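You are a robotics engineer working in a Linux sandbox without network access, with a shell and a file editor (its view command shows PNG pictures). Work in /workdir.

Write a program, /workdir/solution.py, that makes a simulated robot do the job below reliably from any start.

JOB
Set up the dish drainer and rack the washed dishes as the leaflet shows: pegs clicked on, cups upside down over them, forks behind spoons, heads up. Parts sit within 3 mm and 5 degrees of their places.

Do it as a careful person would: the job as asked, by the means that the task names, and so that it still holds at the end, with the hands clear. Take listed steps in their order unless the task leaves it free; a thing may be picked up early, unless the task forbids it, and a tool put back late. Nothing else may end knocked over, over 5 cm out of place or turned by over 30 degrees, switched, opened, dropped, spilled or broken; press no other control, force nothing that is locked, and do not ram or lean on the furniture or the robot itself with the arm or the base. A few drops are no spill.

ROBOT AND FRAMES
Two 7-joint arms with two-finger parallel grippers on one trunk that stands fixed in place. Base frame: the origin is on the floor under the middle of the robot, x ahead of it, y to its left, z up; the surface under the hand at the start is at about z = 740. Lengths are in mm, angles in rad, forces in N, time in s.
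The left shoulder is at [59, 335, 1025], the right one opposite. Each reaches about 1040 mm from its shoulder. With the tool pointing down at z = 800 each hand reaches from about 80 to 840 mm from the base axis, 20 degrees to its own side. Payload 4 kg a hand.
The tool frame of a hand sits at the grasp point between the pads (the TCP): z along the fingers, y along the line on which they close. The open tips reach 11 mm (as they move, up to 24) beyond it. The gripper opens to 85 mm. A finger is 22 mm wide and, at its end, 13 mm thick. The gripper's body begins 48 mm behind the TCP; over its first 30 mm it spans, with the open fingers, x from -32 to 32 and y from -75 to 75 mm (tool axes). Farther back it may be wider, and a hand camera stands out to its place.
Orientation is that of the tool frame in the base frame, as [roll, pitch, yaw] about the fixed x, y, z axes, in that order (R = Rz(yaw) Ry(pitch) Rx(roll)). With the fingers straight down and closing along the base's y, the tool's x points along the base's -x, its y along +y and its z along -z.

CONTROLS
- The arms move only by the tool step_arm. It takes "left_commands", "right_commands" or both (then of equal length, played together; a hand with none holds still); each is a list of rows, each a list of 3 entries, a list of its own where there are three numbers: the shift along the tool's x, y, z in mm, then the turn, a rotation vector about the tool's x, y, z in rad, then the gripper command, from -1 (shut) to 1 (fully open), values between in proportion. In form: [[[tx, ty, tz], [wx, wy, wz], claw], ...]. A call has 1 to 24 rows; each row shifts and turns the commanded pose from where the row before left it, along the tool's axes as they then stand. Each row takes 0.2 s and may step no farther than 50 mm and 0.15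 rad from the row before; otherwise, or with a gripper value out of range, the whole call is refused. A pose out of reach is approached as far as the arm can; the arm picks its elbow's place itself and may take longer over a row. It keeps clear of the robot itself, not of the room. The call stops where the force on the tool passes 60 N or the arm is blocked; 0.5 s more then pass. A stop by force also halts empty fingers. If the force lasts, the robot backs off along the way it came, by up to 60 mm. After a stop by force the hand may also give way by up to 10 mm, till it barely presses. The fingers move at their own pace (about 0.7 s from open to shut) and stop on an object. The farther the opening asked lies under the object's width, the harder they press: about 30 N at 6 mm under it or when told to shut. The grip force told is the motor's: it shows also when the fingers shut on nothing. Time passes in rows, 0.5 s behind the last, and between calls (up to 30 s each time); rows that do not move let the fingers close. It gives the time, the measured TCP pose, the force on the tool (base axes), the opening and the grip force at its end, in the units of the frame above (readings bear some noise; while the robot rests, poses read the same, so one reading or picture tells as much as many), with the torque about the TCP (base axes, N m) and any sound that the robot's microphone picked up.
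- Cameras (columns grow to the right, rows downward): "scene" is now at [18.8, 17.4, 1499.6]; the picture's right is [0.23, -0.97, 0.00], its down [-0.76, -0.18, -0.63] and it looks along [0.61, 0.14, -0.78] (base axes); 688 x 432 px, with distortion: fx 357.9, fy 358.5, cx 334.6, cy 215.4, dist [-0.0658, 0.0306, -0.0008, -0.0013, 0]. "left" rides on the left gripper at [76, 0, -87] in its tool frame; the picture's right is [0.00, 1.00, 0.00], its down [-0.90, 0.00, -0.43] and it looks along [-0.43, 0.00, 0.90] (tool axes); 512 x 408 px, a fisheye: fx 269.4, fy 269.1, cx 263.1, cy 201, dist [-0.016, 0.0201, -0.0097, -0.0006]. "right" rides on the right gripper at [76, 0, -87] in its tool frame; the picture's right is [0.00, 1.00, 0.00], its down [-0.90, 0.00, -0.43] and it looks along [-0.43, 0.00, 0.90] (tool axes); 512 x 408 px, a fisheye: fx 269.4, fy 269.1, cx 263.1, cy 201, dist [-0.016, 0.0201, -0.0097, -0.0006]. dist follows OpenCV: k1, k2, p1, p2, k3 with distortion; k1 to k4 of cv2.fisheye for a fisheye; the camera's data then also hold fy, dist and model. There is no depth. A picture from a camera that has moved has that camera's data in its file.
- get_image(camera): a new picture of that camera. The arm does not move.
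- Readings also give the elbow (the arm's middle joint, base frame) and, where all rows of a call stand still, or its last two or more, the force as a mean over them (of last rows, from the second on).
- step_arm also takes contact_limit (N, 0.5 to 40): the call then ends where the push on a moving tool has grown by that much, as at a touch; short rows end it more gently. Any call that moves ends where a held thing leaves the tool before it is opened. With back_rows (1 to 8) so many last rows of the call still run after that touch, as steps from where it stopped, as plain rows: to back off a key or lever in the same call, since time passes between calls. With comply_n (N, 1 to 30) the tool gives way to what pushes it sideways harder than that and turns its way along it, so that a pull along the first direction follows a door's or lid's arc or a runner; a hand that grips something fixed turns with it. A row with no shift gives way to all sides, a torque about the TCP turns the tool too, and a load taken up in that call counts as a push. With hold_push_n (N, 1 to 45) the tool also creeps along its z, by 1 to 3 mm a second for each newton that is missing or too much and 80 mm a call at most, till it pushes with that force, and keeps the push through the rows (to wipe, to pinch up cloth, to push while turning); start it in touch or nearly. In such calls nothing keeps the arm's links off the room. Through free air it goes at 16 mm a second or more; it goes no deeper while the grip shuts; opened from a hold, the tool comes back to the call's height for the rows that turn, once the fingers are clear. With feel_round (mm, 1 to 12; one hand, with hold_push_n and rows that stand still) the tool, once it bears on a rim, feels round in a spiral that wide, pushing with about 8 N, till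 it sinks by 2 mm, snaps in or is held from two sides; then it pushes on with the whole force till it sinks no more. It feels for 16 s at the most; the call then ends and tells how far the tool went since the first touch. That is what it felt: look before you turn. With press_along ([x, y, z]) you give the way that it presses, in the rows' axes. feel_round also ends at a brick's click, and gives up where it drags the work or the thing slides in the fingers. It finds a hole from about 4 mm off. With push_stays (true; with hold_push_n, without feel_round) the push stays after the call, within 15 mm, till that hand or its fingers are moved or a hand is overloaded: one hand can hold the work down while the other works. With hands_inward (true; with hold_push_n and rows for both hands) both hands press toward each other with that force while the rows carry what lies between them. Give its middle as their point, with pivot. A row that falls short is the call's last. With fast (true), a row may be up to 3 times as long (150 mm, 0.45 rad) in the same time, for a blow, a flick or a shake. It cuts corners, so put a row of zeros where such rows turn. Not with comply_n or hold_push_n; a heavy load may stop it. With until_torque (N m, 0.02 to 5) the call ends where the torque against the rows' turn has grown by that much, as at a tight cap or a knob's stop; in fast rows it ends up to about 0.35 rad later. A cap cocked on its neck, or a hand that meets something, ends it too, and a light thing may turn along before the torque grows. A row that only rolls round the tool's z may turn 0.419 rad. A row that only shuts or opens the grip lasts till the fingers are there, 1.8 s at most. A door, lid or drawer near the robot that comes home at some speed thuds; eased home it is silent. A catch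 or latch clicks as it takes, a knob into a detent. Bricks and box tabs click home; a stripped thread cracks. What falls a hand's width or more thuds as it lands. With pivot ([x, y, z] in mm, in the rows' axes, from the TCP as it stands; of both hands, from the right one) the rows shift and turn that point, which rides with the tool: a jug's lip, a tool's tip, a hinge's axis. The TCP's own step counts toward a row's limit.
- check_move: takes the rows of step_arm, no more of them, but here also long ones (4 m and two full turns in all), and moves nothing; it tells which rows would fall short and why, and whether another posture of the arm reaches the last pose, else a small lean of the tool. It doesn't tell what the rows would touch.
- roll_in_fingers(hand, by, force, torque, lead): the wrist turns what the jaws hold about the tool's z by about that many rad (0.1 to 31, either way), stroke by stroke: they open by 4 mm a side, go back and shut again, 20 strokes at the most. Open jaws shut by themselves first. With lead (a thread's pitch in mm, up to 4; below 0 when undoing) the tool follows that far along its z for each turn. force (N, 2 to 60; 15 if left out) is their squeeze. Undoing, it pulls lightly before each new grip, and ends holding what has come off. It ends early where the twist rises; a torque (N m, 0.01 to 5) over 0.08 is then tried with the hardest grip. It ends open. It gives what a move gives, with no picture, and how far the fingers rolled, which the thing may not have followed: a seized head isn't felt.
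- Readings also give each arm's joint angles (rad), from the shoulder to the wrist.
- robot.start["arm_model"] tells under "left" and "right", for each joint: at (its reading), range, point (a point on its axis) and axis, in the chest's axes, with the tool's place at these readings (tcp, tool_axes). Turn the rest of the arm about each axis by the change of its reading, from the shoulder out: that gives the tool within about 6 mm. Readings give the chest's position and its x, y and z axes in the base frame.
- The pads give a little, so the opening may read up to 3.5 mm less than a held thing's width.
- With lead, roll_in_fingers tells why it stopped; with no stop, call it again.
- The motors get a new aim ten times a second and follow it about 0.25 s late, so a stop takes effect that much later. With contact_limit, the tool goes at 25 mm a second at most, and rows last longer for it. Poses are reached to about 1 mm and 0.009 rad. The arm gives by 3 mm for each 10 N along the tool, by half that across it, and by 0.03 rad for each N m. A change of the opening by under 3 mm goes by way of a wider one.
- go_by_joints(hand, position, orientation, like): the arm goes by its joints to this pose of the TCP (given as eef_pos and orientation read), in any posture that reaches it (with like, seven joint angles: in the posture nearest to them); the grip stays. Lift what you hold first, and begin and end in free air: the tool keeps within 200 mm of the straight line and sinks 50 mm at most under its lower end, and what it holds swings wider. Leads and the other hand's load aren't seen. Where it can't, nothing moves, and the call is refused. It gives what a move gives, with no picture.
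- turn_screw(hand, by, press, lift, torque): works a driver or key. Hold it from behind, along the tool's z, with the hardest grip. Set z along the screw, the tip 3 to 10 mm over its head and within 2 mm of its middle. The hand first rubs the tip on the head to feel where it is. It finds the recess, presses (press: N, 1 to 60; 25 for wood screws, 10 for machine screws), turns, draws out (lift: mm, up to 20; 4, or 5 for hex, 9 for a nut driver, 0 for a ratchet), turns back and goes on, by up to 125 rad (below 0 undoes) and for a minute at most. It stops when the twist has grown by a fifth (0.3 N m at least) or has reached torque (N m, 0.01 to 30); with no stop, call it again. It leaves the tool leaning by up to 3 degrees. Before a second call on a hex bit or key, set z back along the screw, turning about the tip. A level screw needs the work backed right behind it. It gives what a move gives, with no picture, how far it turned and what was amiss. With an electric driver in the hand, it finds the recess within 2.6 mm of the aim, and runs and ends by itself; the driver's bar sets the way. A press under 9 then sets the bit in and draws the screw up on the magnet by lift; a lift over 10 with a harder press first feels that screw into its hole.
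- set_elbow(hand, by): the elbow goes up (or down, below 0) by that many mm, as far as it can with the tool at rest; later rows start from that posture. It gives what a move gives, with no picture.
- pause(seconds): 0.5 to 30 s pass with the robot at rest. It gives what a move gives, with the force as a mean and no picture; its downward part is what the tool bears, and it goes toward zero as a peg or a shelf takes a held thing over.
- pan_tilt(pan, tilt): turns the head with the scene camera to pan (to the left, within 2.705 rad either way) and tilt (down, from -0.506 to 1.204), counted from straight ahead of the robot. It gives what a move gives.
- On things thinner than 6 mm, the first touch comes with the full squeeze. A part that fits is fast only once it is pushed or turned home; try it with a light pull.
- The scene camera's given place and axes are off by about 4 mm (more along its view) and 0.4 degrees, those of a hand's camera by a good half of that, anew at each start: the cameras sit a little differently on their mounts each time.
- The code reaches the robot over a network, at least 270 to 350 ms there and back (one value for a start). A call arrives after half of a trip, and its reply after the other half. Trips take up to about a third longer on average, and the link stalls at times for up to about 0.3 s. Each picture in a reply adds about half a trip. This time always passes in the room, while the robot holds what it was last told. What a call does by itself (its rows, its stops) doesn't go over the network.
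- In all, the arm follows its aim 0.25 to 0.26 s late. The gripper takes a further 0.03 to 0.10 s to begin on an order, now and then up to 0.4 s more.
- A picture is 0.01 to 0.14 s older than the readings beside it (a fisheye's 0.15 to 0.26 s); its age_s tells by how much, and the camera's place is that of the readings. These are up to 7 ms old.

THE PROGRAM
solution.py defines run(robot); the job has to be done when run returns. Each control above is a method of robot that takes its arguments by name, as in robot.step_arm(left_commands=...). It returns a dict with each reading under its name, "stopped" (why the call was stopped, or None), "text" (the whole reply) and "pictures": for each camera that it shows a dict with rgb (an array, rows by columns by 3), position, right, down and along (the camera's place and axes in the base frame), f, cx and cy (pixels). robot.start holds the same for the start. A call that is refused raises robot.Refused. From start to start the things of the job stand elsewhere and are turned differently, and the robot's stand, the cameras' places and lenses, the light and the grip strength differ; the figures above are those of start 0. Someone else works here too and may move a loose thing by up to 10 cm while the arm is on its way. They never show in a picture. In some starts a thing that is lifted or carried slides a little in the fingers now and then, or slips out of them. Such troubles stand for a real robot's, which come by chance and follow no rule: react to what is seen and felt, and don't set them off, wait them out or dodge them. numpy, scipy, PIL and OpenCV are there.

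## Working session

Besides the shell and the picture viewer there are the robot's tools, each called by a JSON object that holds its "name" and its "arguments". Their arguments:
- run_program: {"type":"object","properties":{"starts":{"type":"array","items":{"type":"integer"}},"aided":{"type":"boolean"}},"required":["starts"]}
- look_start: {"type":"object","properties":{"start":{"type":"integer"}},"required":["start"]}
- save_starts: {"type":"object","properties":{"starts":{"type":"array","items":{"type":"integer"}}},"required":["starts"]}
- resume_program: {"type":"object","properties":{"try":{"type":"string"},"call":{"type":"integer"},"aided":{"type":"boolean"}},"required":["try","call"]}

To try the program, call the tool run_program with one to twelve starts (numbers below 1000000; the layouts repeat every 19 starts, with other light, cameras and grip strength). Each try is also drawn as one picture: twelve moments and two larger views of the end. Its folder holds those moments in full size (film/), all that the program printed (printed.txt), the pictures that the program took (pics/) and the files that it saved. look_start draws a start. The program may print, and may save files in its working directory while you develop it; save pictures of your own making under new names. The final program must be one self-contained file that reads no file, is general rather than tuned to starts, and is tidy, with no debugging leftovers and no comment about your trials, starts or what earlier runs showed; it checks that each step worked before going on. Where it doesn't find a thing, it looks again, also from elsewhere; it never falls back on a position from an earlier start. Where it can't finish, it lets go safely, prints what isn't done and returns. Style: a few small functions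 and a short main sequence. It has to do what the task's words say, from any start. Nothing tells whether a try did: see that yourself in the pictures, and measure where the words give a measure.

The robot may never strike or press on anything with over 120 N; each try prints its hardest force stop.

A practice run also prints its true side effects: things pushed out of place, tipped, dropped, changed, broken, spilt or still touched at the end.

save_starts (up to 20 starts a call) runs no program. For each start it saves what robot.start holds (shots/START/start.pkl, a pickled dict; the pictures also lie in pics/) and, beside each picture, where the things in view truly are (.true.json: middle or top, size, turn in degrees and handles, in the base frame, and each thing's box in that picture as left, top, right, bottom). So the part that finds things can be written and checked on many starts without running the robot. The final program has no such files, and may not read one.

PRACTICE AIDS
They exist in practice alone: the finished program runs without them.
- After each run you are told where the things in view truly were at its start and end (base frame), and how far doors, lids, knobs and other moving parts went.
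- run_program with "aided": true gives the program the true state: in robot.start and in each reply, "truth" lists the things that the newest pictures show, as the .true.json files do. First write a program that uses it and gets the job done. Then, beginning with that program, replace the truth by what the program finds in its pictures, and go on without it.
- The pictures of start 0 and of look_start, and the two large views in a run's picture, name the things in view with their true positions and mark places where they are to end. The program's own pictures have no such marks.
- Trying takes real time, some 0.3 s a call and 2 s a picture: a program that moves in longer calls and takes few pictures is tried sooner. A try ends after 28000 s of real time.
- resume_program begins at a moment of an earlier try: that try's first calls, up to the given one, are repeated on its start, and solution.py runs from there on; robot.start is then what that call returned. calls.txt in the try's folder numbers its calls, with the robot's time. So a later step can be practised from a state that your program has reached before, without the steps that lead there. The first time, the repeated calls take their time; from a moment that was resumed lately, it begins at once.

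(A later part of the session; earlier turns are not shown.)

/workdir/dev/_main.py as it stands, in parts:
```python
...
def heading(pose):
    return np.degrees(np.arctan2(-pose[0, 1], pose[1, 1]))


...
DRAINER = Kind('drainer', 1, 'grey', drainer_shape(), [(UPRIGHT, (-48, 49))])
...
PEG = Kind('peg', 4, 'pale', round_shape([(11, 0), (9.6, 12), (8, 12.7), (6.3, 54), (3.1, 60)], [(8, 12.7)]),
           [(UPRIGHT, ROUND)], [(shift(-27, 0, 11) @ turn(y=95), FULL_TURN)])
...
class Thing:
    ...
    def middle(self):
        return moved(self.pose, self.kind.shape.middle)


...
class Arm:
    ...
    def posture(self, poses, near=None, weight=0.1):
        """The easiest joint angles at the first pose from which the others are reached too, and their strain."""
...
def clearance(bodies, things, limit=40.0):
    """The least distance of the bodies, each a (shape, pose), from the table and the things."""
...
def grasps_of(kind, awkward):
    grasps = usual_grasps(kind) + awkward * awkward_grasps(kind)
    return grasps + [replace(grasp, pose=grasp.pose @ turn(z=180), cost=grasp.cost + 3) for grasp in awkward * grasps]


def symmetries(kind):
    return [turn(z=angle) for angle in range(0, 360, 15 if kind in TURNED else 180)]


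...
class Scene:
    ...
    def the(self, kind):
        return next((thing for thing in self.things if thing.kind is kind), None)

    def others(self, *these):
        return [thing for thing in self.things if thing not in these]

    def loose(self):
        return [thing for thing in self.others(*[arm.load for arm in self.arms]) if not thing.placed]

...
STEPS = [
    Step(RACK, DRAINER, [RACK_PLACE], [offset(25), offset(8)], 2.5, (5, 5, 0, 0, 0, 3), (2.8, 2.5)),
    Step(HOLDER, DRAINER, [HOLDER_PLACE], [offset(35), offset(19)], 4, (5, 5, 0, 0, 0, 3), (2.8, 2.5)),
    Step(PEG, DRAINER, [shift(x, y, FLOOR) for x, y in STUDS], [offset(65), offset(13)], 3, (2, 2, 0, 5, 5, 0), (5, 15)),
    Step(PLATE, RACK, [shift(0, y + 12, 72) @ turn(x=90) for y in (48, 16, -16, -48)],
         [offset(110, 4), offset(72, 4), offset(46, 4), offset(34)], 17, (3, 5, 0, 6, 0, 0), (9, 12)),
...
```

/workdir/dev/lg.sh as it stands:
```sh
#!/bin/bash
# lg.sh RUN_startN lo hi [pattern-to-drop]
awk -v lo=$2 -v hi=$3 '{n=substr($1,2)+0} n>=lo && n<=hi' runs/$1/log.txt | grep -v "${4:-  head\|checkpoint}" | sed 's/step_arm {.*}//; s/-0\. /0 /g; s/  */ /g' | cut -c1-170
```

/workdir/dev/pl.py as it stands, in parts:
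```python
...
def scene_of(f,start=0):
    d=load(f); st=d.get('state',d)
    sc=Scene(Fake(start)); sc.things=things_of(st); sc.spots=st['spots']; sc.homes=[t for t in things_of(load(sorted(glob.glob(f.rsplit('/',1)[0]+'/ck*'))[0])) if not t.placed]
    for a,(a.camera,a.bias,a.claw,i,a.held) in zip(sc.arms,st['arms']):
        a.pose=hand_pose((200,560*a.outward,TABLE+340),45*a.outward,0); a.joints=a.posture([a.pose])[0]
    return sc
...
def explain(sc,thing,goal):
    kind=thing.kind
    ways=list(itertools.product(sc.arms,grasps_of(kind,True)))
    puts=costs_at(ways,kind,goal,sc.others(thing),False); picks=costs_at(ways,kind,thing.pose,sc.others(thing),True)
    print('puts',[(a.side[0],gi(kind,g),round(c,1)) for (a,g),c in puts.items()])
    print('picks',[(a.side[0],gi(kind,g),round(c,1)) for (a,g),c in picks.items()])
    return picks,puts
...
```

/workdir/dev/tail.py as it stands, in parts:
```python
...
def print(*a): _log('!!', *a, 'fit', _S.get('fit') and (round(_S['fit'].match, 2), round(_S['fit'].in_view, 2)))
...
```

```bash
cd /workdir; dev/lg.sh 031_start11 540 830 | cut -c1-200 | grep -v review; echo; dev/lg.sh 031_start14 270 345 | cut -c1-200
```

```text
[542 1795s] touch right at [612.7 117.9 803.2] rel [ 18. 0.6 -10.4 -0.1 -0.2 0.1] F [ 0.4 -0.6 3. ] open 13.7
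[546 1800s] touch right at [611.4 122.1 803.6] rel [ 18.7 -0.8 -10.1 0 0.1 0.2] F [0.8 0.1 2.5] open 13.7
[550 1805s] touch right at [617.4 117.1 803.5] rel [ 18. 2. -11. -0.2 -0.4 0. ] F [0.5 0.5 1.8] open 13.7
[554 1810s] touch right at [615.2 122.7 803.5] rel [18.9 -0.5 -9.4 -0.1 0.4 0. ] F [0.7 0. 2. ] open 13.3
[554 1810s] seat False calls 36 to [ 1.2 2.3 15.1] 0.4deg F [0.7 0. 2. ]
[558 1816s] load [ 1. 0 3.2 0 -3.4 0 ] match 0.75 view 0.35 open 13.3
[558 1816s] host [ 0. 0.1 0. 0. 0 0 ] match 0.68 view 0.21 now [663.6 14.8] -9.45 1s
[558 1816s] stud [0. 0.]
[562 1825s] touch right at [613.7 116.2 801.8] rel [16.9 0.4 -8.7 0.1 0.4 -0.1] F [0.1 0.2 1.7] open 13.3
[566 1830s] touch right at [613.5 115.6 802.1] rel [17.6 0. -7.9 0 0 -0.1] F [-0.2 -0.5 1.8] open 13.3
[569 1834s] touch right at [613.8 119.8 802.2] rel [18.1 0.2 -7.1 0 0.5 -0.3] F [0. 1.3 1.1] open 13.1
[570 1836s] ~ stopped in row 2 (right hand): the held thing left the tool [] (([-2.5, -1.4, 11.7]), ([-0.1, -0.2, -0.5]))
[570 1836s] STOP right at [610.9 115.8 800.7] rel [-1.6 -0.7 -0.9 0.2 -0.4 0.3] F [-0.1 -0.2 -0.5] open 0.1
[570 1836s] !! Trying again: the right hand was stopped on its way. fit ((0.68), (0.21))
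[570 1836s] CLEAR [(None, 84.8, ([ 200.1, 560. , 1080.2])), ('peg', 0.1, ([610.9, 115.8, 800.7]))]
[585 1876s] FALLEN peg near [616. 143. 790.] -> ('peg@[620. 178. 766.]', 'up', [-0.97, 0.0, 0.25]) 9s
[585 1876s] FALLEN peg near [616. 143. 790.] -> None 12s
[599 1959s] FALLEN peg near [ 669. -570. 748.] -> None 10s
[616 2033s] survey 22 230s
[616 2033s] PLAN peg@[620. 178. 766.] left grasp 4 cost 5.2 None 15s
[627 2078s] closed 13.8 of 14.5 slide [-0.2 0. -0.6 0 -0.2 0 ] F [-0.1 0.2 -0.2]
[629 2080s] load [ 2.3 0. -3.2 0. 0 0. ] match 0.55 view 0.35 open 13.8
[633 2098s] load [0 0. 0. 0. 0.1 0. ] match 0.57 view 0.35 open 13.8
[633 2098s] host [-0.9 -1.8 0. 0 0 -0.3] match 0.84 view 0.78 now [662.4 13.1] -9.73 1s
[633 2098s] stud [-0.3 -0.2]
[637 2107s] touch left at [620.5 160.3 800.2] rel [16.6 0 -8.6 -0.4 0.1 -0.1] F [ 0.4 -0.1 -0.6] open 13.8
[637 2107s] seat False calls 2 to [ 0. -0.2 12.7] 0.4deg F [ 0.4 -0.1 -0.6]
[642 2114s] !! Trying again: the peg does not sit in the fingers as it should. fit ((0.18), (0.36))
[642 2114s] CLEAR [('peg', 13.8, ([620.2, 159.5, 852.7])), (None, 85.1, ([ 199.9, -559.2, 1079.5]))]
[649 2125s] load [ 0.6 0. 1.5 0. -5.7 0. ] match 0.79 view 0.34 open 13.8
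[651 2127s] load [0 0. 0. 0. 0. 0.] match 0.80 view 0.34 open 13.8
[652 2130s] touch left at [500.2 41.5 782.1] rel [20.7 -0.9 -9. 0.1 0.1 0.2] F [-0.6 -0.7 0.6] open 13.8
[667 2174s] FALLEN peg near [495. 22. 773.] -> ('peg@[495. 21. 770.]', 'up', [0.0, 0.0, 1.0]) 9s
[667 2174s] FALLEN peg near [495. 22. 773.] -> None 9s
[681 2250s] FALLEN peg near [ 673. -570. 748.] -> None 5s
[697 2323s] survey 22 205s
[697 2323s] PLAN peg@[495. 21. 770.] left grasp 0 cost 0.7 None 5s
[713 2357s] closed 14.2 of 14.5 slide [0 0. -0.4 0. 0. 0 ] F [-0.4 0.3 -0.2]
[715 2358s] load [ 0.1 0. 0. 0 0.1 0. ] match 0.80 view 0.32 open 14.2
[720 2366s] load [ 0. 0. 0. 0 0. 0.] match 0.64 view 0.31 open 14.2
[720 2366s] host [-0.4 2. 0 0. 0 0.3] match 0.75 view 0.49 now [662.1 14.9] -9.45 1s
[720 2366s] stud [ 0.4 -0.4]
[726 2380s] touch left at [618. 143.9 800.5] rel [ 0.5 -0.9 -11.6 0 0.1 0 ] F [ 1.9 -0.7 -2.8] open 14.2
[727 2381s] ~ [] (([ 0.6, 0 , 6.4]), ([ 2.1, 0. , -1.3]))
[728 2382s] ~ [] (([ 0.6, 0 , 6.4]), ([1.5, 0.6, 1.6]))
[729 2384s] ~ [] (([ 0.4, 0 , 6. ]), ([3.1, 0.7, 2.6]))
[730 2385s] ~ [] (([ 0.3, 0 , 5.7]), ([ 2.3, -0.1, 4.9]))
[731 2386s] ~ [] (([ 0.1, -0.2, 5. ]), ([2.5, 2.4, 5.6]))
[732 2387s] ~ [] (([0 , -0.1, 5. ]), ([3.8, 1.4, 6.4]))
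[733 2389s] ~ [] (([0 , 0.2, 4.2]), ([2. , 2.3, 8.2]))
[734 2390s] ~ [] (([0 , 0.2, 4. ]), ([2.5, 1.6, 8.7]))
[735 2391s] ~ [] (([0.1, 0.1, 3.7]), ([1.4, 1.4, 9.8]))
[736 2392s] ~ ['heard: snap'] (([0.1, 0.2, 0.9]), ([2.5, 1.3, 9.1]))
[736 2392s] seat True calls 14 to [0.1 0.1 1.1] 0.6deg F [2.5 1.3 9.1]
[743 2402s] host [0 0.1 0. 0. 0 0. ] match 0.67 view 0.46 now [662.5 14.6] -9.44 2s
[743 2402s] place [0 0. 0. 0. 0 -0.] match 0.53 view 1.00 dr [0.3 0.1 1.1]
[743 2402s] PLAN none 14s
[743 2402s] PLAN peg@[ 490. -171. 770.] right grasp 0 cost 1.0 None 5s
[756 2454s] closed 14.9 of 14.5 slide [ 0.2 0. -0.1 0. 0.1 0 ] F [ 0.7 -0.5 0.1]
[758 2455s] load [ 0.1 0. 0.1 0 0. 0. ] match 0.77 view 0.33 open 14.9
[760 2459s] DROP peg@[ 519. -145. 872.] tilt 22
[763 2464s] !! Trying again: dropped on purpose. fit ((0.77), (0.33))
[763 2464s] CLEAR [(None, 26.7, ([ 200.7, 560. , 1079.8])), ('peg', 0.2, ([ 513.1, -146.4, 887.7]))]
[775 2502s] FALLEN peg near [ 519. -145. 872.] -> ('peg@[ 543. -161. 748.]', 'up', [-1.0, 0.0, -0.09]) 12s
[775 2502s] FALLEN peg near [ 519. -145. 872.] -> None 10s
[783 2548s] FALLEN peg near [ 541. -143. 770.] -> None 10s
[794 2602s] FALLEN peg near [ 672. -570. 748.] -> None 9s
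[812 2694s] FALLEN peg near [772. -26. 748.] -> None 7s
[817 2726s] survey 22 321s
[817 2726s] PLAN none 18s
[817 2726s] PLAN none 16s
[817 2726s] !! Trying again: there is no peg that can be brought to its place. fit ((0.84), (1.0))
[817 2726s] CLEAR [(None, 84.7, ([ 200.5, 560. , 1079.8])), (None, 85.4, ([ 927.1, -267.9, 929.9]))]

[271 771s] load [0. 0. 0. 0. 0.1 0. ] match 0.75 view 0.35 open 14.6
[271 771s] host [ 0.1 0 0. 0. 0. 0 ] match 0.67 view 0.34 now [679.3 91.1] 3.15 3s
[271 771s] stud [-0.1 -0.1]
[277 783s] touch right at [618.1 107. 789.4] rel [ 9. 0.4 -2.7 -0.2 0.4 0. ] F [ 1.3 1. -0.9] open 14.7
[278 784s] ~ [] (([0.1, 0.1, 3.8]), ([ 3.5, 1. , -1.5]))
[279 785s] ~ [] (([0.1, 0.1, 3.8]), ([ 1.8, -2. , 2. ]))
[280 787s] ~ [] (([0.2, 0.1, 3.7]), ([ 1.5, -2.6, 4.3]))
[281 788s] ~ [] (([0.3, 0.1, 3.5]), ([ 1.4, -0.8, 6. ]))
[282 789s] ~ [] (([0.3, 0.1, 3.5]), ([ 1.7, -0.8, 6.1]))
[283 790s] ~ [] (([0.2, 0.2, 3.1]), ([ 1.7, -2. , 6.5]))
[284 792s] ~ [] (([0.1, 0.3, 3. ]), ([ 2.4, -1.9, 6.8]))
[285 793s] ~ [] (([0.1, 0.3, 2.5]), ([ 1.6, -2.2, 9.1]))
[286 794s] ~ [] (([0.2, 0.1, 1.9]), ([ 0.9, -1.8, 9.4]))
[287 795s] ~ [] (([ 0.2, 0 , 1.6]), ([ 1.6, -1.4, 9.6]))
[288 796s] ~ [] (([ 0.2, 0 , 1.6]), ([ 1. , -0.1, 10.8]))
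[289 798s] ~ [] (([ 0.3, 0.5, -0.6]), ([-0.4, -1.3, 7.8]))
[290 799s] ~ ['heard: snap'] (([ 0.3, 0.5, -0.7]), ([-1.1, -0.7, 7.8]))
[290 799s] seat True calls 17 to [ 0.4 0.4 -0.9] 0.8deg F [-1.1 -0.7 7.8]
[296 806s] host [ 0.1 0 0. 0. 0. 0 ] match 0.70 view 0.67 now [679.3 90.9] 3.14 2s
[300 817s] host [ 0. 0 0. 0. 0 -0.] match 0.83 view 0.91 now [679.4 90.9] 3.13 2s
[302 822s] host [ 0.1 0. 0. 0. 0 0 ] match 0.79 view 0.75 now [679.5 90.9] 3.12 2s
[304 834s] host [ 0. 0.1 0. 0 0 0 ] match 0.81 view 0.95 now [679.5 91. ] 3.12 1s
[304 834s] !! Trying again: the peg is not in its place. fit ((0.39), (0.95))
[304 834s] CLEAR [(None, 85.1, ([ 200. , 560.1, 1079.9])), (None, 24.7, ([541.6, 141.8, 925.6]))]
[310 848s] review plate:- plate:- plate:- plate:- cup:- cup:- cup:- cup:- fork:- fork:- fork:- spoon:- spoon:- spoon:- peg:- peg:- cutle:-
[312 858s] review peg:-
[314 866s] review peg:1.2
[316 871s] review peg:-
[316 871s] FALLEN peg near [612. 128. 777.] -> None 9s
[319 899s] review plate:- cup:- cup:- cup:- cup:- fork:- fork:- fork:- spoon:- spoon:- peg:- peg:- cutle:- peg:GONE
[323 911s] review cup:-
[326 923s] review cup:1.0
[328 931s] review cup:1.1
[328 931s] FALLEN peg near [808. -44. 748.] -> None 16s
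[331 947s] review plate:- plate:- plate:- plate:- cup:- cup:- cup:- cup:- fork:- fork:- fork:- spoon:- spoon:- spoon:- peg:- peg:- cutle:-
[333 964s] review plate:- cup:- cup:- cup:2.5 fork:- spoon:- peg:- peg:- cutle:- peg:GONE
[336 974s] review
[339 986s] review
[341 995s] review
[341 995s] FALLEN peg near [806. 69. 748.] -> ('peg@[611. 127. 780.]', 'up', [-0.04, 0.0, 1.0]) 5s
[341 995s] survey 23 176s
[341 995s] PLAN plate@[497. 554. 751.] left grasp 0 cost 3.1 None 4s
[344 1012s] review plate:0.6
```

```bash
cd /workdir; cat dev/show.py; ls runs/031_start10/p03[5-7]* ; dev/lg.sh 031_start10 376 470 | grep -v review | cut -c1-200; dev/lg.sh 031_start11 470 545 | grep -v review
```

```text
from lib import *
run=glob.glob(f'runs/{int(sys.argv[1]):03d}_*')
run=[r for r in run if len(run)==1 or r.endswith('start'+sys.argv[2])][0]
args=sys.argv[2+(len(glob.glob(run[:8]+'*'))>1):]
files=sorted(glob.glob(run+'/p0*.pkl')+glob.glob(run+'/p1*.pkl'))
if len(args)==1 and '-' in args[0]:
    lo,hi=map(int,args[0].split('-')); files=[f for f in files if lo<=int(f[-8:-4])<=hi]
else: files=[f for f in files if str(int(f[-8:-4])) in args]
ims=[]; s=2 if len(files)<=1 else 1.4 if len(files)<=4 else 1
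for f in files:
    p=shot(f); im=overlay(p,[t for t in p.things if t.kind not in (LEAFLET,REST)],s,spacing=4)
    im=cv2.resize(im,(int(512*s),int(408*s)))
    cv2.putText(im,f[-8:-4]+' '+p.rec['side']+' '+' '.join(w for w in p.rec['where'] if w!='g'),(5,18),0,.55,(255,255,0),2); ims.append(im)
save('out/a.png',grid(ims,min(len(ims),2 if len(ims)<=4 else 3 if len(ims)<=9 else 4)))
runs/031_start10/p0350.pkl
runs/031_start10/p0352.pkl
runs/031_start10/p0354.pkl
runs/031_start10/p0356.pkl
runs/031_start10/p0363.pkl
runs/031_start10/p0365.pkl
runs/031_start10/p0376.pkl
runs/031_start10/p0378.pkl
[384 2102s] FALLEN cutlery holder near [ 929. -369. 779.] -> None 9s
[395 2197s] survey 22 188s
[395 2197s] PLAN cutlery holder@[ 934. -369. 779.] right grasp 7 cost 3.7 None 1s
[405 2229s] closed 38.2 of 38 slide [-0.2 0. -0.3 0 -0.1 0. ] F [-0.5 0.3 -0.3]
[407 2230s] load [0 0. 0. 0 0 -0.] match 0.66 view 0.68 open 38.2
[409 2234s] DROP cutlery holder@[ 920. -340. 881.] tilt 7
[412 2238s] !! Trying again: dropped on purpose. fit ((0.66), (0.68))
[412 2238s] CLEAR [(None, 85.4, ([ 200.2, 560.3, 1079.8])), ('cutlery holder', 0.2, ([ 894.9, -344.6, 932.9]))]
[427 2285s] FALLEN cutlery holder near [ 921. -340. 881.] -> ('cutlery holder@[ 824. -341. 769.]', 'up', [1.0, 0.01, 0.0]) 10s
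[436 2368s] survey 22 172s
[436 2368s] PLAN none 3s
[436 2368s] PLAN none 2s
[436 2368s] !! Trying again: there is no cutlery holder that can be brought to its place. fit ((0.82), (1.0))
[436 2368s] CLEAR [(None, 85.4, ([ 200.2, 560.3, 1079.8])), (None, 85.0, ([ 200.1, -560.3, 1079.9]))]
[450 2454s] survey 22 111s
[450 2454s] PLAN none 3s
[450 2454s] PLAN none 3s
[450 2454s] !! Trying again: there is no cutlery holder that can be brought to its place. fit ((0.81), (1.0))
[450 2454s] CLEAR [(None, 85.4, ([ 200.3, 560.3, 1079.8])), (None, 85.0, ([ 200.2, -560.3, 1080. ]))]
[464 2565s] survey 22 156s
[464 2565s] PLAN none 3s
[464 2565s] PLAN none 3s
[464 2565s] !! Trying again: there is no cutlery holder that can be brought to its place. fit ((0.83), (1.0))
[464 2565s] CLEAR [(None, 85.4, ([ 200.3, 560.3, 1079.8])), (None, 85.0, ([ 200.2, -560.3, 1080. ]))]
[473 1695s] load [ 1.6 0.1 0.7 0. -4.8 0. ] match 0.70 view 0.34 open 13.9
[473 1695s] host [0 0 0 0 0. 0.] match 0.71 view 0.20 now [662.7 15. ] -9.12 1s
[475 1698s] load [ 0. 0. 0 0. 0 0.] match 0.73 view 0.34 open 13.9
[475 1698s] host [ 0. 0. 0. 0. 0 -0.] match 0.67 view 0.16 now [662.8 15. ] -9.12 1s
[475 1698s] stud [0. 0.]
[481 1710s] touch right at [614.2 123.6 798.3] rel [16.1 0.9 -7.3 0.1 0.3 -0.2] F [-0.4 -0.1 -0.1] open 13.9
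[484 1714s] touch right at [612.6 123.3 795.1] rel [13.6 -0.9 -5. 0.2 -0.1 0.1] F [-0.1 0.7 -1.3] open 13.9
[488 1720s] touch right at [612.8 126. 797.8] rel [15.9 -0.6 -6.7 0.2 0.1 -0.1] F [-2.2 0.4 0.6] open 13.9
[492 1725s] touch right at [612.3 124.5 794.4] rel [12.9 0.6 -4.9 -0.2 -0.2 0.4] F [ 2.4 1.7 -2.6] open 13.9
[495 1729s] touch right at [613.4 125.4 797.9] rel [16.3 -1.8 -5.9 0.2 0.1 0.4] F [-1.1 0.4 0.8] open 13.9
[499 1734s] touch right at [612.5 122.5 794.8] rel [13.2 0.8 -5.4 -0.6 0.1 0.1] F [ 0.8 0.4 -2.5] open 13.9
[502 1738s] touch right at [611.9 125.9 799.6] rel [17.5 0.3 -7.4 0.2 0 -0.2] F [0.4 0.1 0. ] open 13.9
[506 1744s] touch right at [614.5 122.7 798.1] rel [16.2 -0.6 -6.7 0.3 0.1 0.1] F [-1.6 0.4 1.6] open 13.9
[510 1749s] touch right at [615.3 127.6 795.4] rel [14.3 0 -4.1 -0.1 0.1 0.1] F [-0.7 0.5 -1.9] open 13.9
[510 1749s] seat False calls 33 to [2. 3.6 8.8] 0.2deg F [-0.7 0.5 -1.9]
[514 1754s] load [0.1 0.1 4.1 0. 4.4 0. ] match 0.71 view 0.36 open 13.9
[514 1754s] host [ 0.8 -0.2 0. 0. 0 -0.3] match 0.67 view 0.17 now [663.5 14.7] -9.45 1s
[516 1757s] load [0 0. 0 0. 0. 0.] match 0.66 view 0.36 open 13.9
[516 1757s] host [ 0. 0. 0. 0. 0 -0.] match 0.68 view 0.20 now [663.5 14.7] -9.45 1s
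[516 1757s] stud [0. 0.]
[522 1768s] touch right at [613.3 118.9 803. ] rel [ 17.5 -0.4 -11.1 0.6 0 0 ] F [0.6 0.8 1.5] open 13.9
[526 1774s] touch right at [614.3 118.1 803.2] rel [ 18.1 0.4 -10.2 0.2 0 0.1] F [-0.2 -0.9 2.4] open 13.9
[530 1779s] touch right at [613.7 122.8 803.2] rel [18.7 -0.4 -9.2 0. 0.1 -0.1] F [1.5 1. 1.8] open 13.9
[534 1784s] touch right at [612. 121. 803.3] rel [18.7 -0.3 -9.3 0.2 -0.2 0.2] F [ 0.2 -0.4 1.5] open 13.9
[538 1790s] touch right at [616.8 120.4 803.2] rel [18.5 1.1 -9.6 -0.4 0.2 0 ] F [0.5 0.5 1.9] open 13.7
[542 1795s] touch right at [612.7 117.9 803.2] rel [ 18. 0.6 -10.4 -0.1 -0.2 0.1] F [ 0.4 -0.6 3. ] open 13.7
```

```bash
cd /workdir; python dev/show.py 031 14 296 300 302 304; cp out/a.png out/a1.png;  python dev/show.py 031 10 363 365; cp out/a.png out/a2.png
```

```text
(no output)
```

View /workdir/out/a1.png

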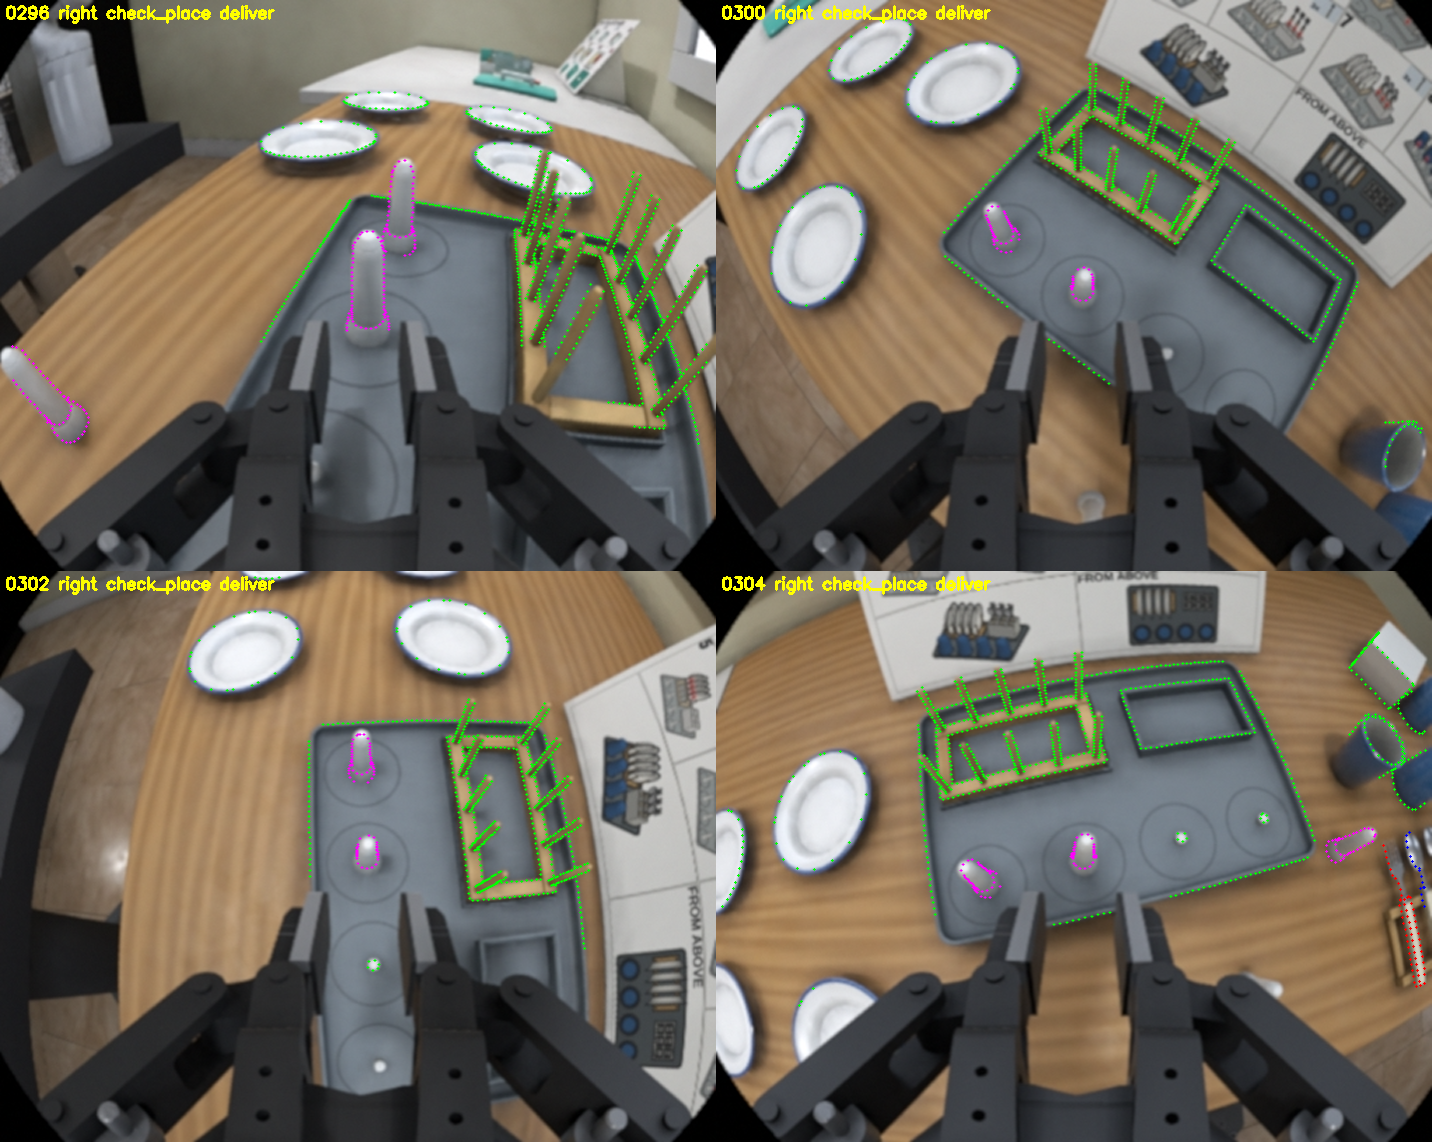

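View /workdir/out/a2.png

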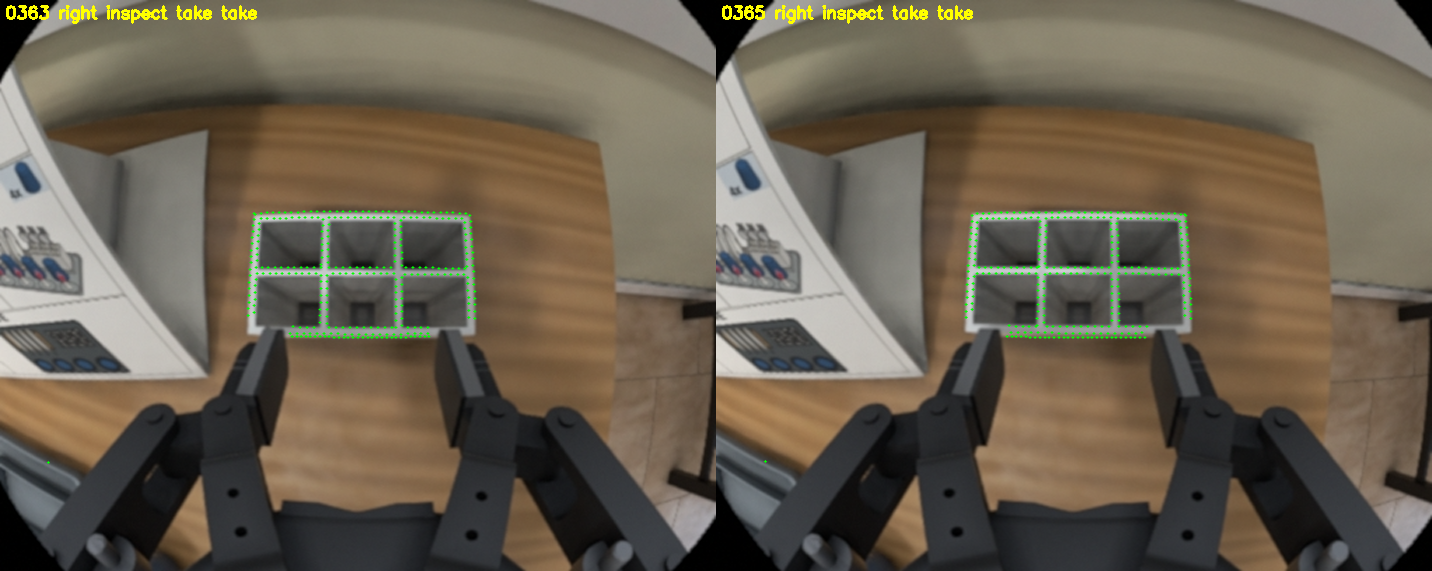

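```bash
cd /workdir; dev/lg.sh 031_start11 425 474 | grep -v review;  python dev/show.py 031 11 440-516
```

```text
[432 1624s] closed 13.9 of 14.5 slide [ 0.7 0. -0.3 0 -0.1 0 ] F [-0.2 -0.6 -1. ]
[434 1626s] load [ 1.2 0.1 -2.9 0. 0.5 0. ] match 0.74 view 0.34 open 13.9
[439 1643s] load [ 0.1 0. 0.1 0. 0 0. ] match 0.68 view 0.35 open 13.9
[439 1643s] host [ 0. 0.1 0. 0. 0 0. ] match 0.69 view 0.20 now [661.3 14.4] -9.02 1s
[439 1643s] stud [-0.6 0.1]
[445 1654s] touch right at [611.4 124.5 796.5] rel [13. 0.2 -7. -0.1 -0.1 -0.1] F [ 1.3 1.8 -2.4] open 13.9
[445 1654s] seat False calls 4 to [ 0.2 0 8.7] 0.2deg F [ 1.3 1.8 -2.4]
[451 1662s] load [ 0. 0. 0 0. -0.1 0. ] match 0.56 view 0.35 open 13.9
[451 1662s] host [ 2. 0.9 0 0. 0 -0.1] match 0.72 view 0.21 now [662.8 15. ] -9.12 2s
[451 1662s] stud [0. 0.]
[457 1674s] touch right at [614.6 125.9 801.2] rel [17.5 0.9 -8.5 0.2 0.2 -0.2] F [ 0.3 0.5 -0.4] open 13.9
[461 1680s] touch right at [612.3 124. 797.3] rel [13.8 -1.3 -7.1 0.1 -0.4 0.3] F [-1. 1.6 -3.3] open 13.9
[464 1684s] touch right at [613.5 127. 800.7] rel [16.7 -0.1 -8.9 0 -0.1 -0.2] F [-0.6 0.3 1. ] open 13.9
[466 1686s] touch right at [612.4 125.8 796.6] rel [13.4 0.4 -6.5 -0.1 0.2 0.3] F [ 1. 0.1 -0.9] open 13.9
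[469 1690s] touch right at [614.8 126. 800.3] rel [16.7 -0.6 -8.2 0.2 0. -0.2] F [-1.2 0. 0.2] open 13.9
[469 1690s] seat False calls 16 to [ 1.2 0.8 12.6] 0.3deg F [-1.2 0. 0.2]
[473 1695s] load [ 1.6 0.1 0.7 0. -4.8 0. ] match 0.70 view 0.34 open 13.9
[473 1695s] host [0 0 0 0 0. 0.] match 0.71 view 0.20 now [662.7 15. ] -9.12 1s
```

View /workdir/out/a.png

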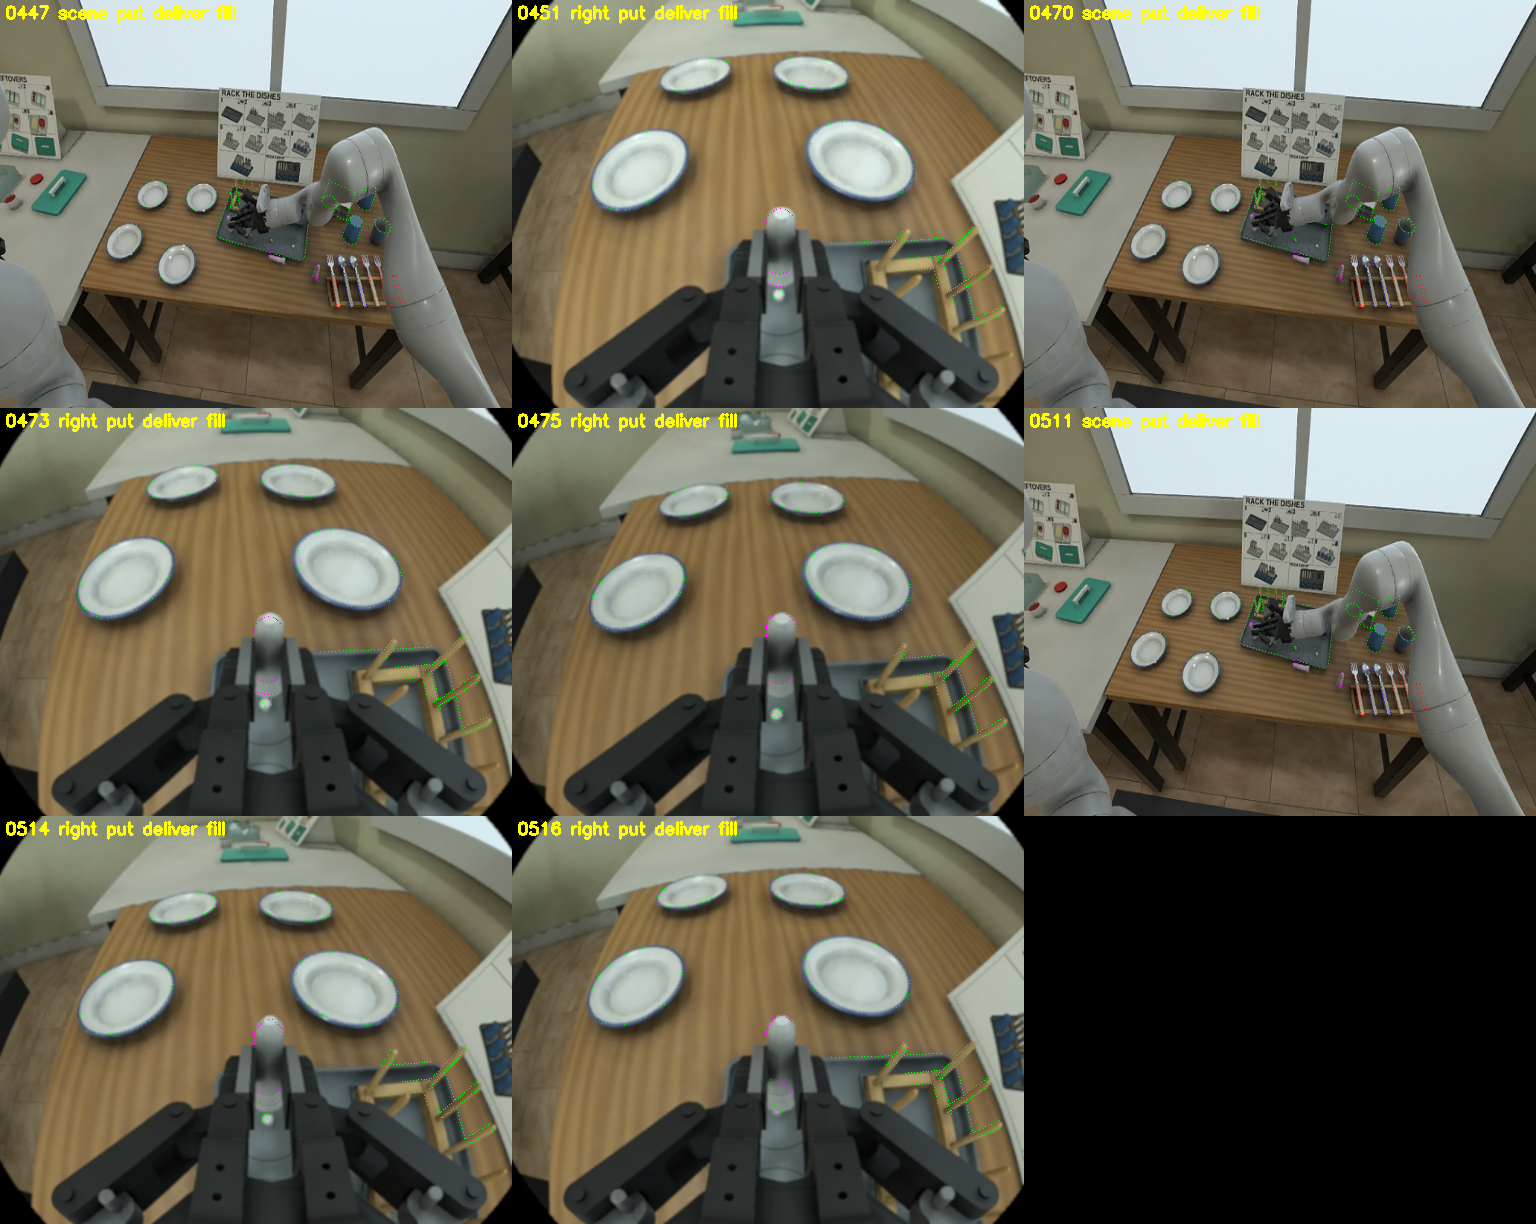

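```bash
cd /workdir; cat dev/ff.py; cat dev/lib.py | head -80; cat > /tmp/t1.py <<'E'
import sys; sys.path.insert(0,'/workdir/dev')
from pl import *
import time
sc=scene_of('runs/031_start11/p0817.pkl',11)
for t in sc.things: print(t.kind.name,t.middle.round(),round(heading(t.pose)),t.pose[:3,2].round(2),t.placed,t.fallen)
t=next(t for t in sc.loose() if t.kind is PEG and t.fallen)
goal=sc.the(DRAINER).pose@STEPS[2].places[1]
picks,puts=explain(sc,t,goal)
for i,g in enumerate(grasps_of(PEG,True)):
    best=[]
    for s in symmetries(PEG):
        tool=t.pose@s@g.pose
        if tool[2,2]<-0.3: best.append((round(clearance([(g.taking,tool)],sc.others(t)),1),round(clearance([(g.taking,tool)],[]),1),round(tool[2,2],2),round(sc.arms[1].posture([tool])[1],1)))
    print(i,sorted(best)[-3:])
E
python /tmp/t1.py; python dev/show.py 031 11 771-775
```

```text
from lib import *
import _main as M, os
def case(f):
    d=load(f); run=os.path.dirname(f); pics=[shot(f'{run}/p{c:04d}.pkl') for c in d['calls']]
    kind=KINDS[d['kind']]; return pics,group_of(kind),d['point'],things_of(d['state'])
def crop(pic,im,s,point,half=110):
    u,v=(pic.project(point)*s).astype(int); h=int(half*s)
    return cv2.getRectSubPix(im,(2*h,2*h),(float(u),float(v)))
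def run_case(f,show=True):
    pics,group,pt,things=case(f); t0=time.time(); fits=[]
    rf=M.refine
    def rec(*a):
        r=rf(*a); fits.append((r,a[1])); return r
    M.refine=rec; th=M.find_fallen(pics,group,pt,things); M.refine=rf
    order=sorted(range(len(fits)),key=lambda i:-fits[i][0].match)[:3]
    print(f[5:],group[0].name,'->',th and (th.kind.name,th.middle.round().tolist(),th.pose[2,:3].round(2).tolist()),' '.join(f'#{i}:{fits[i][0].match:.2f}/{fits[i][0].in_view:.2f}' for i in order),f'{time.time()-t0:.0f}s',flush=True)
    best=th or Thing(fits[order[0]][1],fits[order[0]][0].pose)
    c=best.middle if th else np.r_[pt[:2],TABLE+20]
    ims=[cv2.resize(crop(p,overlay(p,[best],1.5,things,3),1.5,c,80 if th else 110),(300,300),interpolation=cv2.INTER_AREA) for p in pics]
    im=np.hstack(ims); cv2.putText(im,f[9:]+' '+('ok' if th else 'NONE'),(3,18),0,.7,(255,255,0),2); return im
if __name__=='__main__':
    fs=sorted(glob.glob(sys.argv[1])); 
    if len(sys.argv)>3: fs=[f for f in fs if any(a in f for a in sys.argv[3:])]
    save(f'out/{sys.argv[2]}.png',grid([run_case(f) for f in fs],2 if len(fs)>4 else 1))
import glob,pickle,json,time,sys
_src=''.join(open(f).read() for f in sorted(glob.glob('/workdir/src/[a-y]_*.py')))
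open('/workdir/dev/_main.py','w').write(_src)
from _main import *
np.set_printoptions(suppress=True,linewidth=170,precision=2)
def load(f): return pickle.load(open(f,'rb'))
def save(f,im): cv2.imwrite(f,np.ascontiguousarray(im[...,::-1]))
def grid(ims,n):
    ims=list(ims)
    while len(ims)%n: ims.append(ims[0]*0)
    return np.vstack([np.hstack(ims[i:i+n]) for i in range(0,len(ims),n)])
def overlay(pic,things,s=2,others=None,spacing=2.5):
    im=cv2.resize(pic.data['rgb'],None,fx=s,fy=s,interpolation=cv2.INTER_CUBIC)
    for t in [t for t in things if t.kind is not REST]:
        P,_,_=pic.outline(t.kind.shape,t.pose,[o for o in (things if others is None else others) if o is not t],spacing)
        col={'fork':(255,0,0),'spoon':(0,0,255),'peg':(255,0,255)}.get(t.kind.name,(0,255,0))
        for u,v in (pic.project(P)+.5)*s-.5: cv2.circle(im,(int(round(u)),int(round(v))),0 if s<1.3 else 1,col,-1)
    return im
def truth(i):
    seen={}
    for c in ('scene','left','right'):
        for t in json.load(open(f'/workdir/shots/{i}/pics/000_{c}.true.json'))['things']: seen[(t['name'],tuple(t['centre']))]=t
    return list(seen.values())
KINDS={k.name:k for k in (DRAINER,LEAFLET,REST,PLATE,CUP,HOLDER,FORK,SPOON,PEG,RACK)}
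class Fake:
    Refused=KeyError
    def __init__(s,i=0): s.start=load(f'/workdir/shots/{i}/start.pkl')
def things_of(st): return [Thing(KINDS[n],*r) for n,*r in st['things']]
def shot(f):
    d=load(f); d['data']['rgb']=cv2.imdecode(d['data']['rgb'],1)
    p=Picture(d['data'],d['pose'],d['tool'] is not None and (hand_shape(int(np.clip(round(d['opening']),0,85))),d['tool']) or None)
    p.rec=d; p.things=things_of(d['state']); p.load=p.held=None
    if d['side']!='scene':
        a=d['state']['arms'][d['side']=='right']
        if a[3] is not None: p.load=p.things[a[3]]; p.held=a[4]; p.load.pose=d['tool']@a[4]
    return p
drainer [662.  15. 752.] -9 [-0. -0.  1.] True False
leaflet [909.  24. 872.] 3 [-0.  0.  1.] True False
plate [530. 526. 751.] 0 [-0.  0.  1.] False False
plate [728. 489. 751.] 0 [0. 0. 1.] False False
plate [733. 280. 751.] 0 [-0.  0.  1.] False False
plate [474. 307. 751.] 0 [0. 0. 1.] False False
cup [ 787. -397.  776.] -180 [ 0.  0. -1.] False False
cup [ 645. -316.  776.] 180 [ 0. -0. -1.] False False
cup [ 639. -408.  776.] 0 [-0.  0.  1.] False False
cup [ 710. -227.  776.] 0 [ 0. -0.  1.] False False
spoon [ 488. -311.  758.] 5 [ 1.   0.1 -0. ] False False
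spoon [ 485. -268.  758.] 5 [1.   0.09 0.  ] False False
fork [ 496. -395.  758.] 5 [ 1.    0.09 -0.  ] False False
fork [ 493. -436.  758.] 5 [1.   0.09 0.  ] False False
fork [ 492. -353.  758.] 5 [ 1.    0.08 -0.  ] False False
fork [ 482. -227.  758.] 6 [1.  0.1 0. ] False False
cutlery rest [ 458. -335.  747.] 5 [0. 0. 1.] True False
plate rack [723.  79. 786.] -9 [-0. -0.  1.] True True
peg [532. -37. 748.] -118 [-0.47 -0.88 -0.09] False True
cutlery holder [ 759. -274.  770.] 158 [ 0.93 -0.37  0.02] False True
peg [617. 144. 778.] -9 [-0. -0.  1.] True True
peg [ 543. -161.  748.] -4 [ 0.99 -0.08 -0.09] False True
puts [('l', 0, np.float64(0.4)), ('r', 0, np.float64(0.9)), ('l', 1, np.float64(0.9)), ('r', 1, np.float64(1.0)), ('r', 3, np.float64(1.1)), ('l', 3, np.float64(1.3)), ('r', 2, np.float64(1.5)), ('l', 2, np.float64(1.5)), ('l', 7, np.float64(1.9)), ('r', 4, np.float64(2.3)), ('r', 7, np.float64(2.4)), ('l', 8, np.float64(2.4)), ('r', 8, np.float64(2.5)), ('r', 5, np.float64(2.5)), ('r', 10, np.float64(2.6)), ('l', 10, np.float64(2.7)), ('l', 9, np.float64(3.0)), ('r', 9, np.float64(3.0)), ('l', 4, np.float64(3.1)), ('l', 5, np.float64(3.6)), ('r', 11, np.float64(5.0)), ('l', 11, np.float64(5.2))]
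picks []
0 []
1 []
2 [(np.float64(-42.1), np.float64(-42.1), np.float64(-0.41), np.float64(0.7)), (np.float64(-42.1), np.float64(-42.1), np.float64(-0.41), np.float64(1.3)), (np.float64(-38.6), np.float64(-38.6), np.float64(-0.42), np.float64(0.8))]
3 [(np.float64(-9.7), np.float64(-9.7), np.float64(-0.62), np.float64(0.7)), (np.float64(-9.7), np.float64(-9.7), np.float64(-0.62), np.float64(1.8)), (np.float64(-4.4), np.float64(-4.4), np.float64(-0.64), np.float64(0.8))]
4 [(np.float64(-4.0), np.float64(-3.6), np.float64(-0.81), np.float64(0.7)), (np.float64(-3.7), np.float64(1.8), np.float64(-0.84), np.float64(0.7)), (np.float64(-3.6), np.float64(-3.6), np.float64(-0.81), np.float64(1.0))]
5 [(np.float64(-3.6), np.float64(-3.3), np.float64(-0.89), np.float64(0.7)), (np.float64(-3.6), np.float64(2.1), np.float64(-0.92), np.float64(0.7)), (np.float64(-3.3), np.float64(-3.3), np.float64(-0.89), np.float64(1.1))]
6 [(np.float64(-4.0), np.float64(-2.1), np.float64(-0.97), np.float64(0.8)), (np.float64(-3.8), np.float64(3.2), np.float64(-1.0), np.float64(1.0)), (np.float64(-2.1), np.float64(-2.1), np.float64(-0.97), np.float64(1.6))]
7 []
8 []
9 [(np.float64(-13.1), np.float64(-13.1), np.float64(-0.41), np.float64(2.0)), (np.float64(-13.1), np.float64(-13.1), np.float64(-0.41), np.float64(2.2)), (np.float64(-7.6), np.float64(-7.6), np.float64(-0.42), np.float64(2.2))]
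10 [(np.float64(-9.0), np.float64(-9.0), np.float64(-0.62), np.float64(1.3)), (np.float64(-9.0), np.float64(-9.0), np.float64(-0.62), np.float64(3.5)), (np.float64(-4.4), np.float64(-4.4), np.float64(-0.64), np.float64(2.1))]
11 [(np.float64(-3.8), np.float64(-2.6), np.float64(-0.81), np.float64(0.7)), (np.float64(-3.6), np.float64(1.8), np.float64(-0.84), np.float64(1.0)), (np.float64(-2.6), np.float64(-2.6), np.float64(-0.81), np.float64(1.7))]
12 [(np.float64(-4.0), np.float64(2.1), np.float64(-0.92), np.float64(0.7)), (np.float64(-3.9), np.float64(-2.2), np.float64(-0.89), np.float64(0.6)), (np.float64(-2.2), np.float64(-2.2), np.float64(-0.89), np.float64(1.1))]
13 [(np.float64(-4.0), np.float64(-2.1), np.float64(-0.97), np.float64(0.5)), (np.float64(-3.8), np.float64(3.2), np.float64(-1.0), np.float64(0.6)), (np.float64(-2.1), np.float64(-2.1), np.float64(-0.97), np.float64(0.9))]
```

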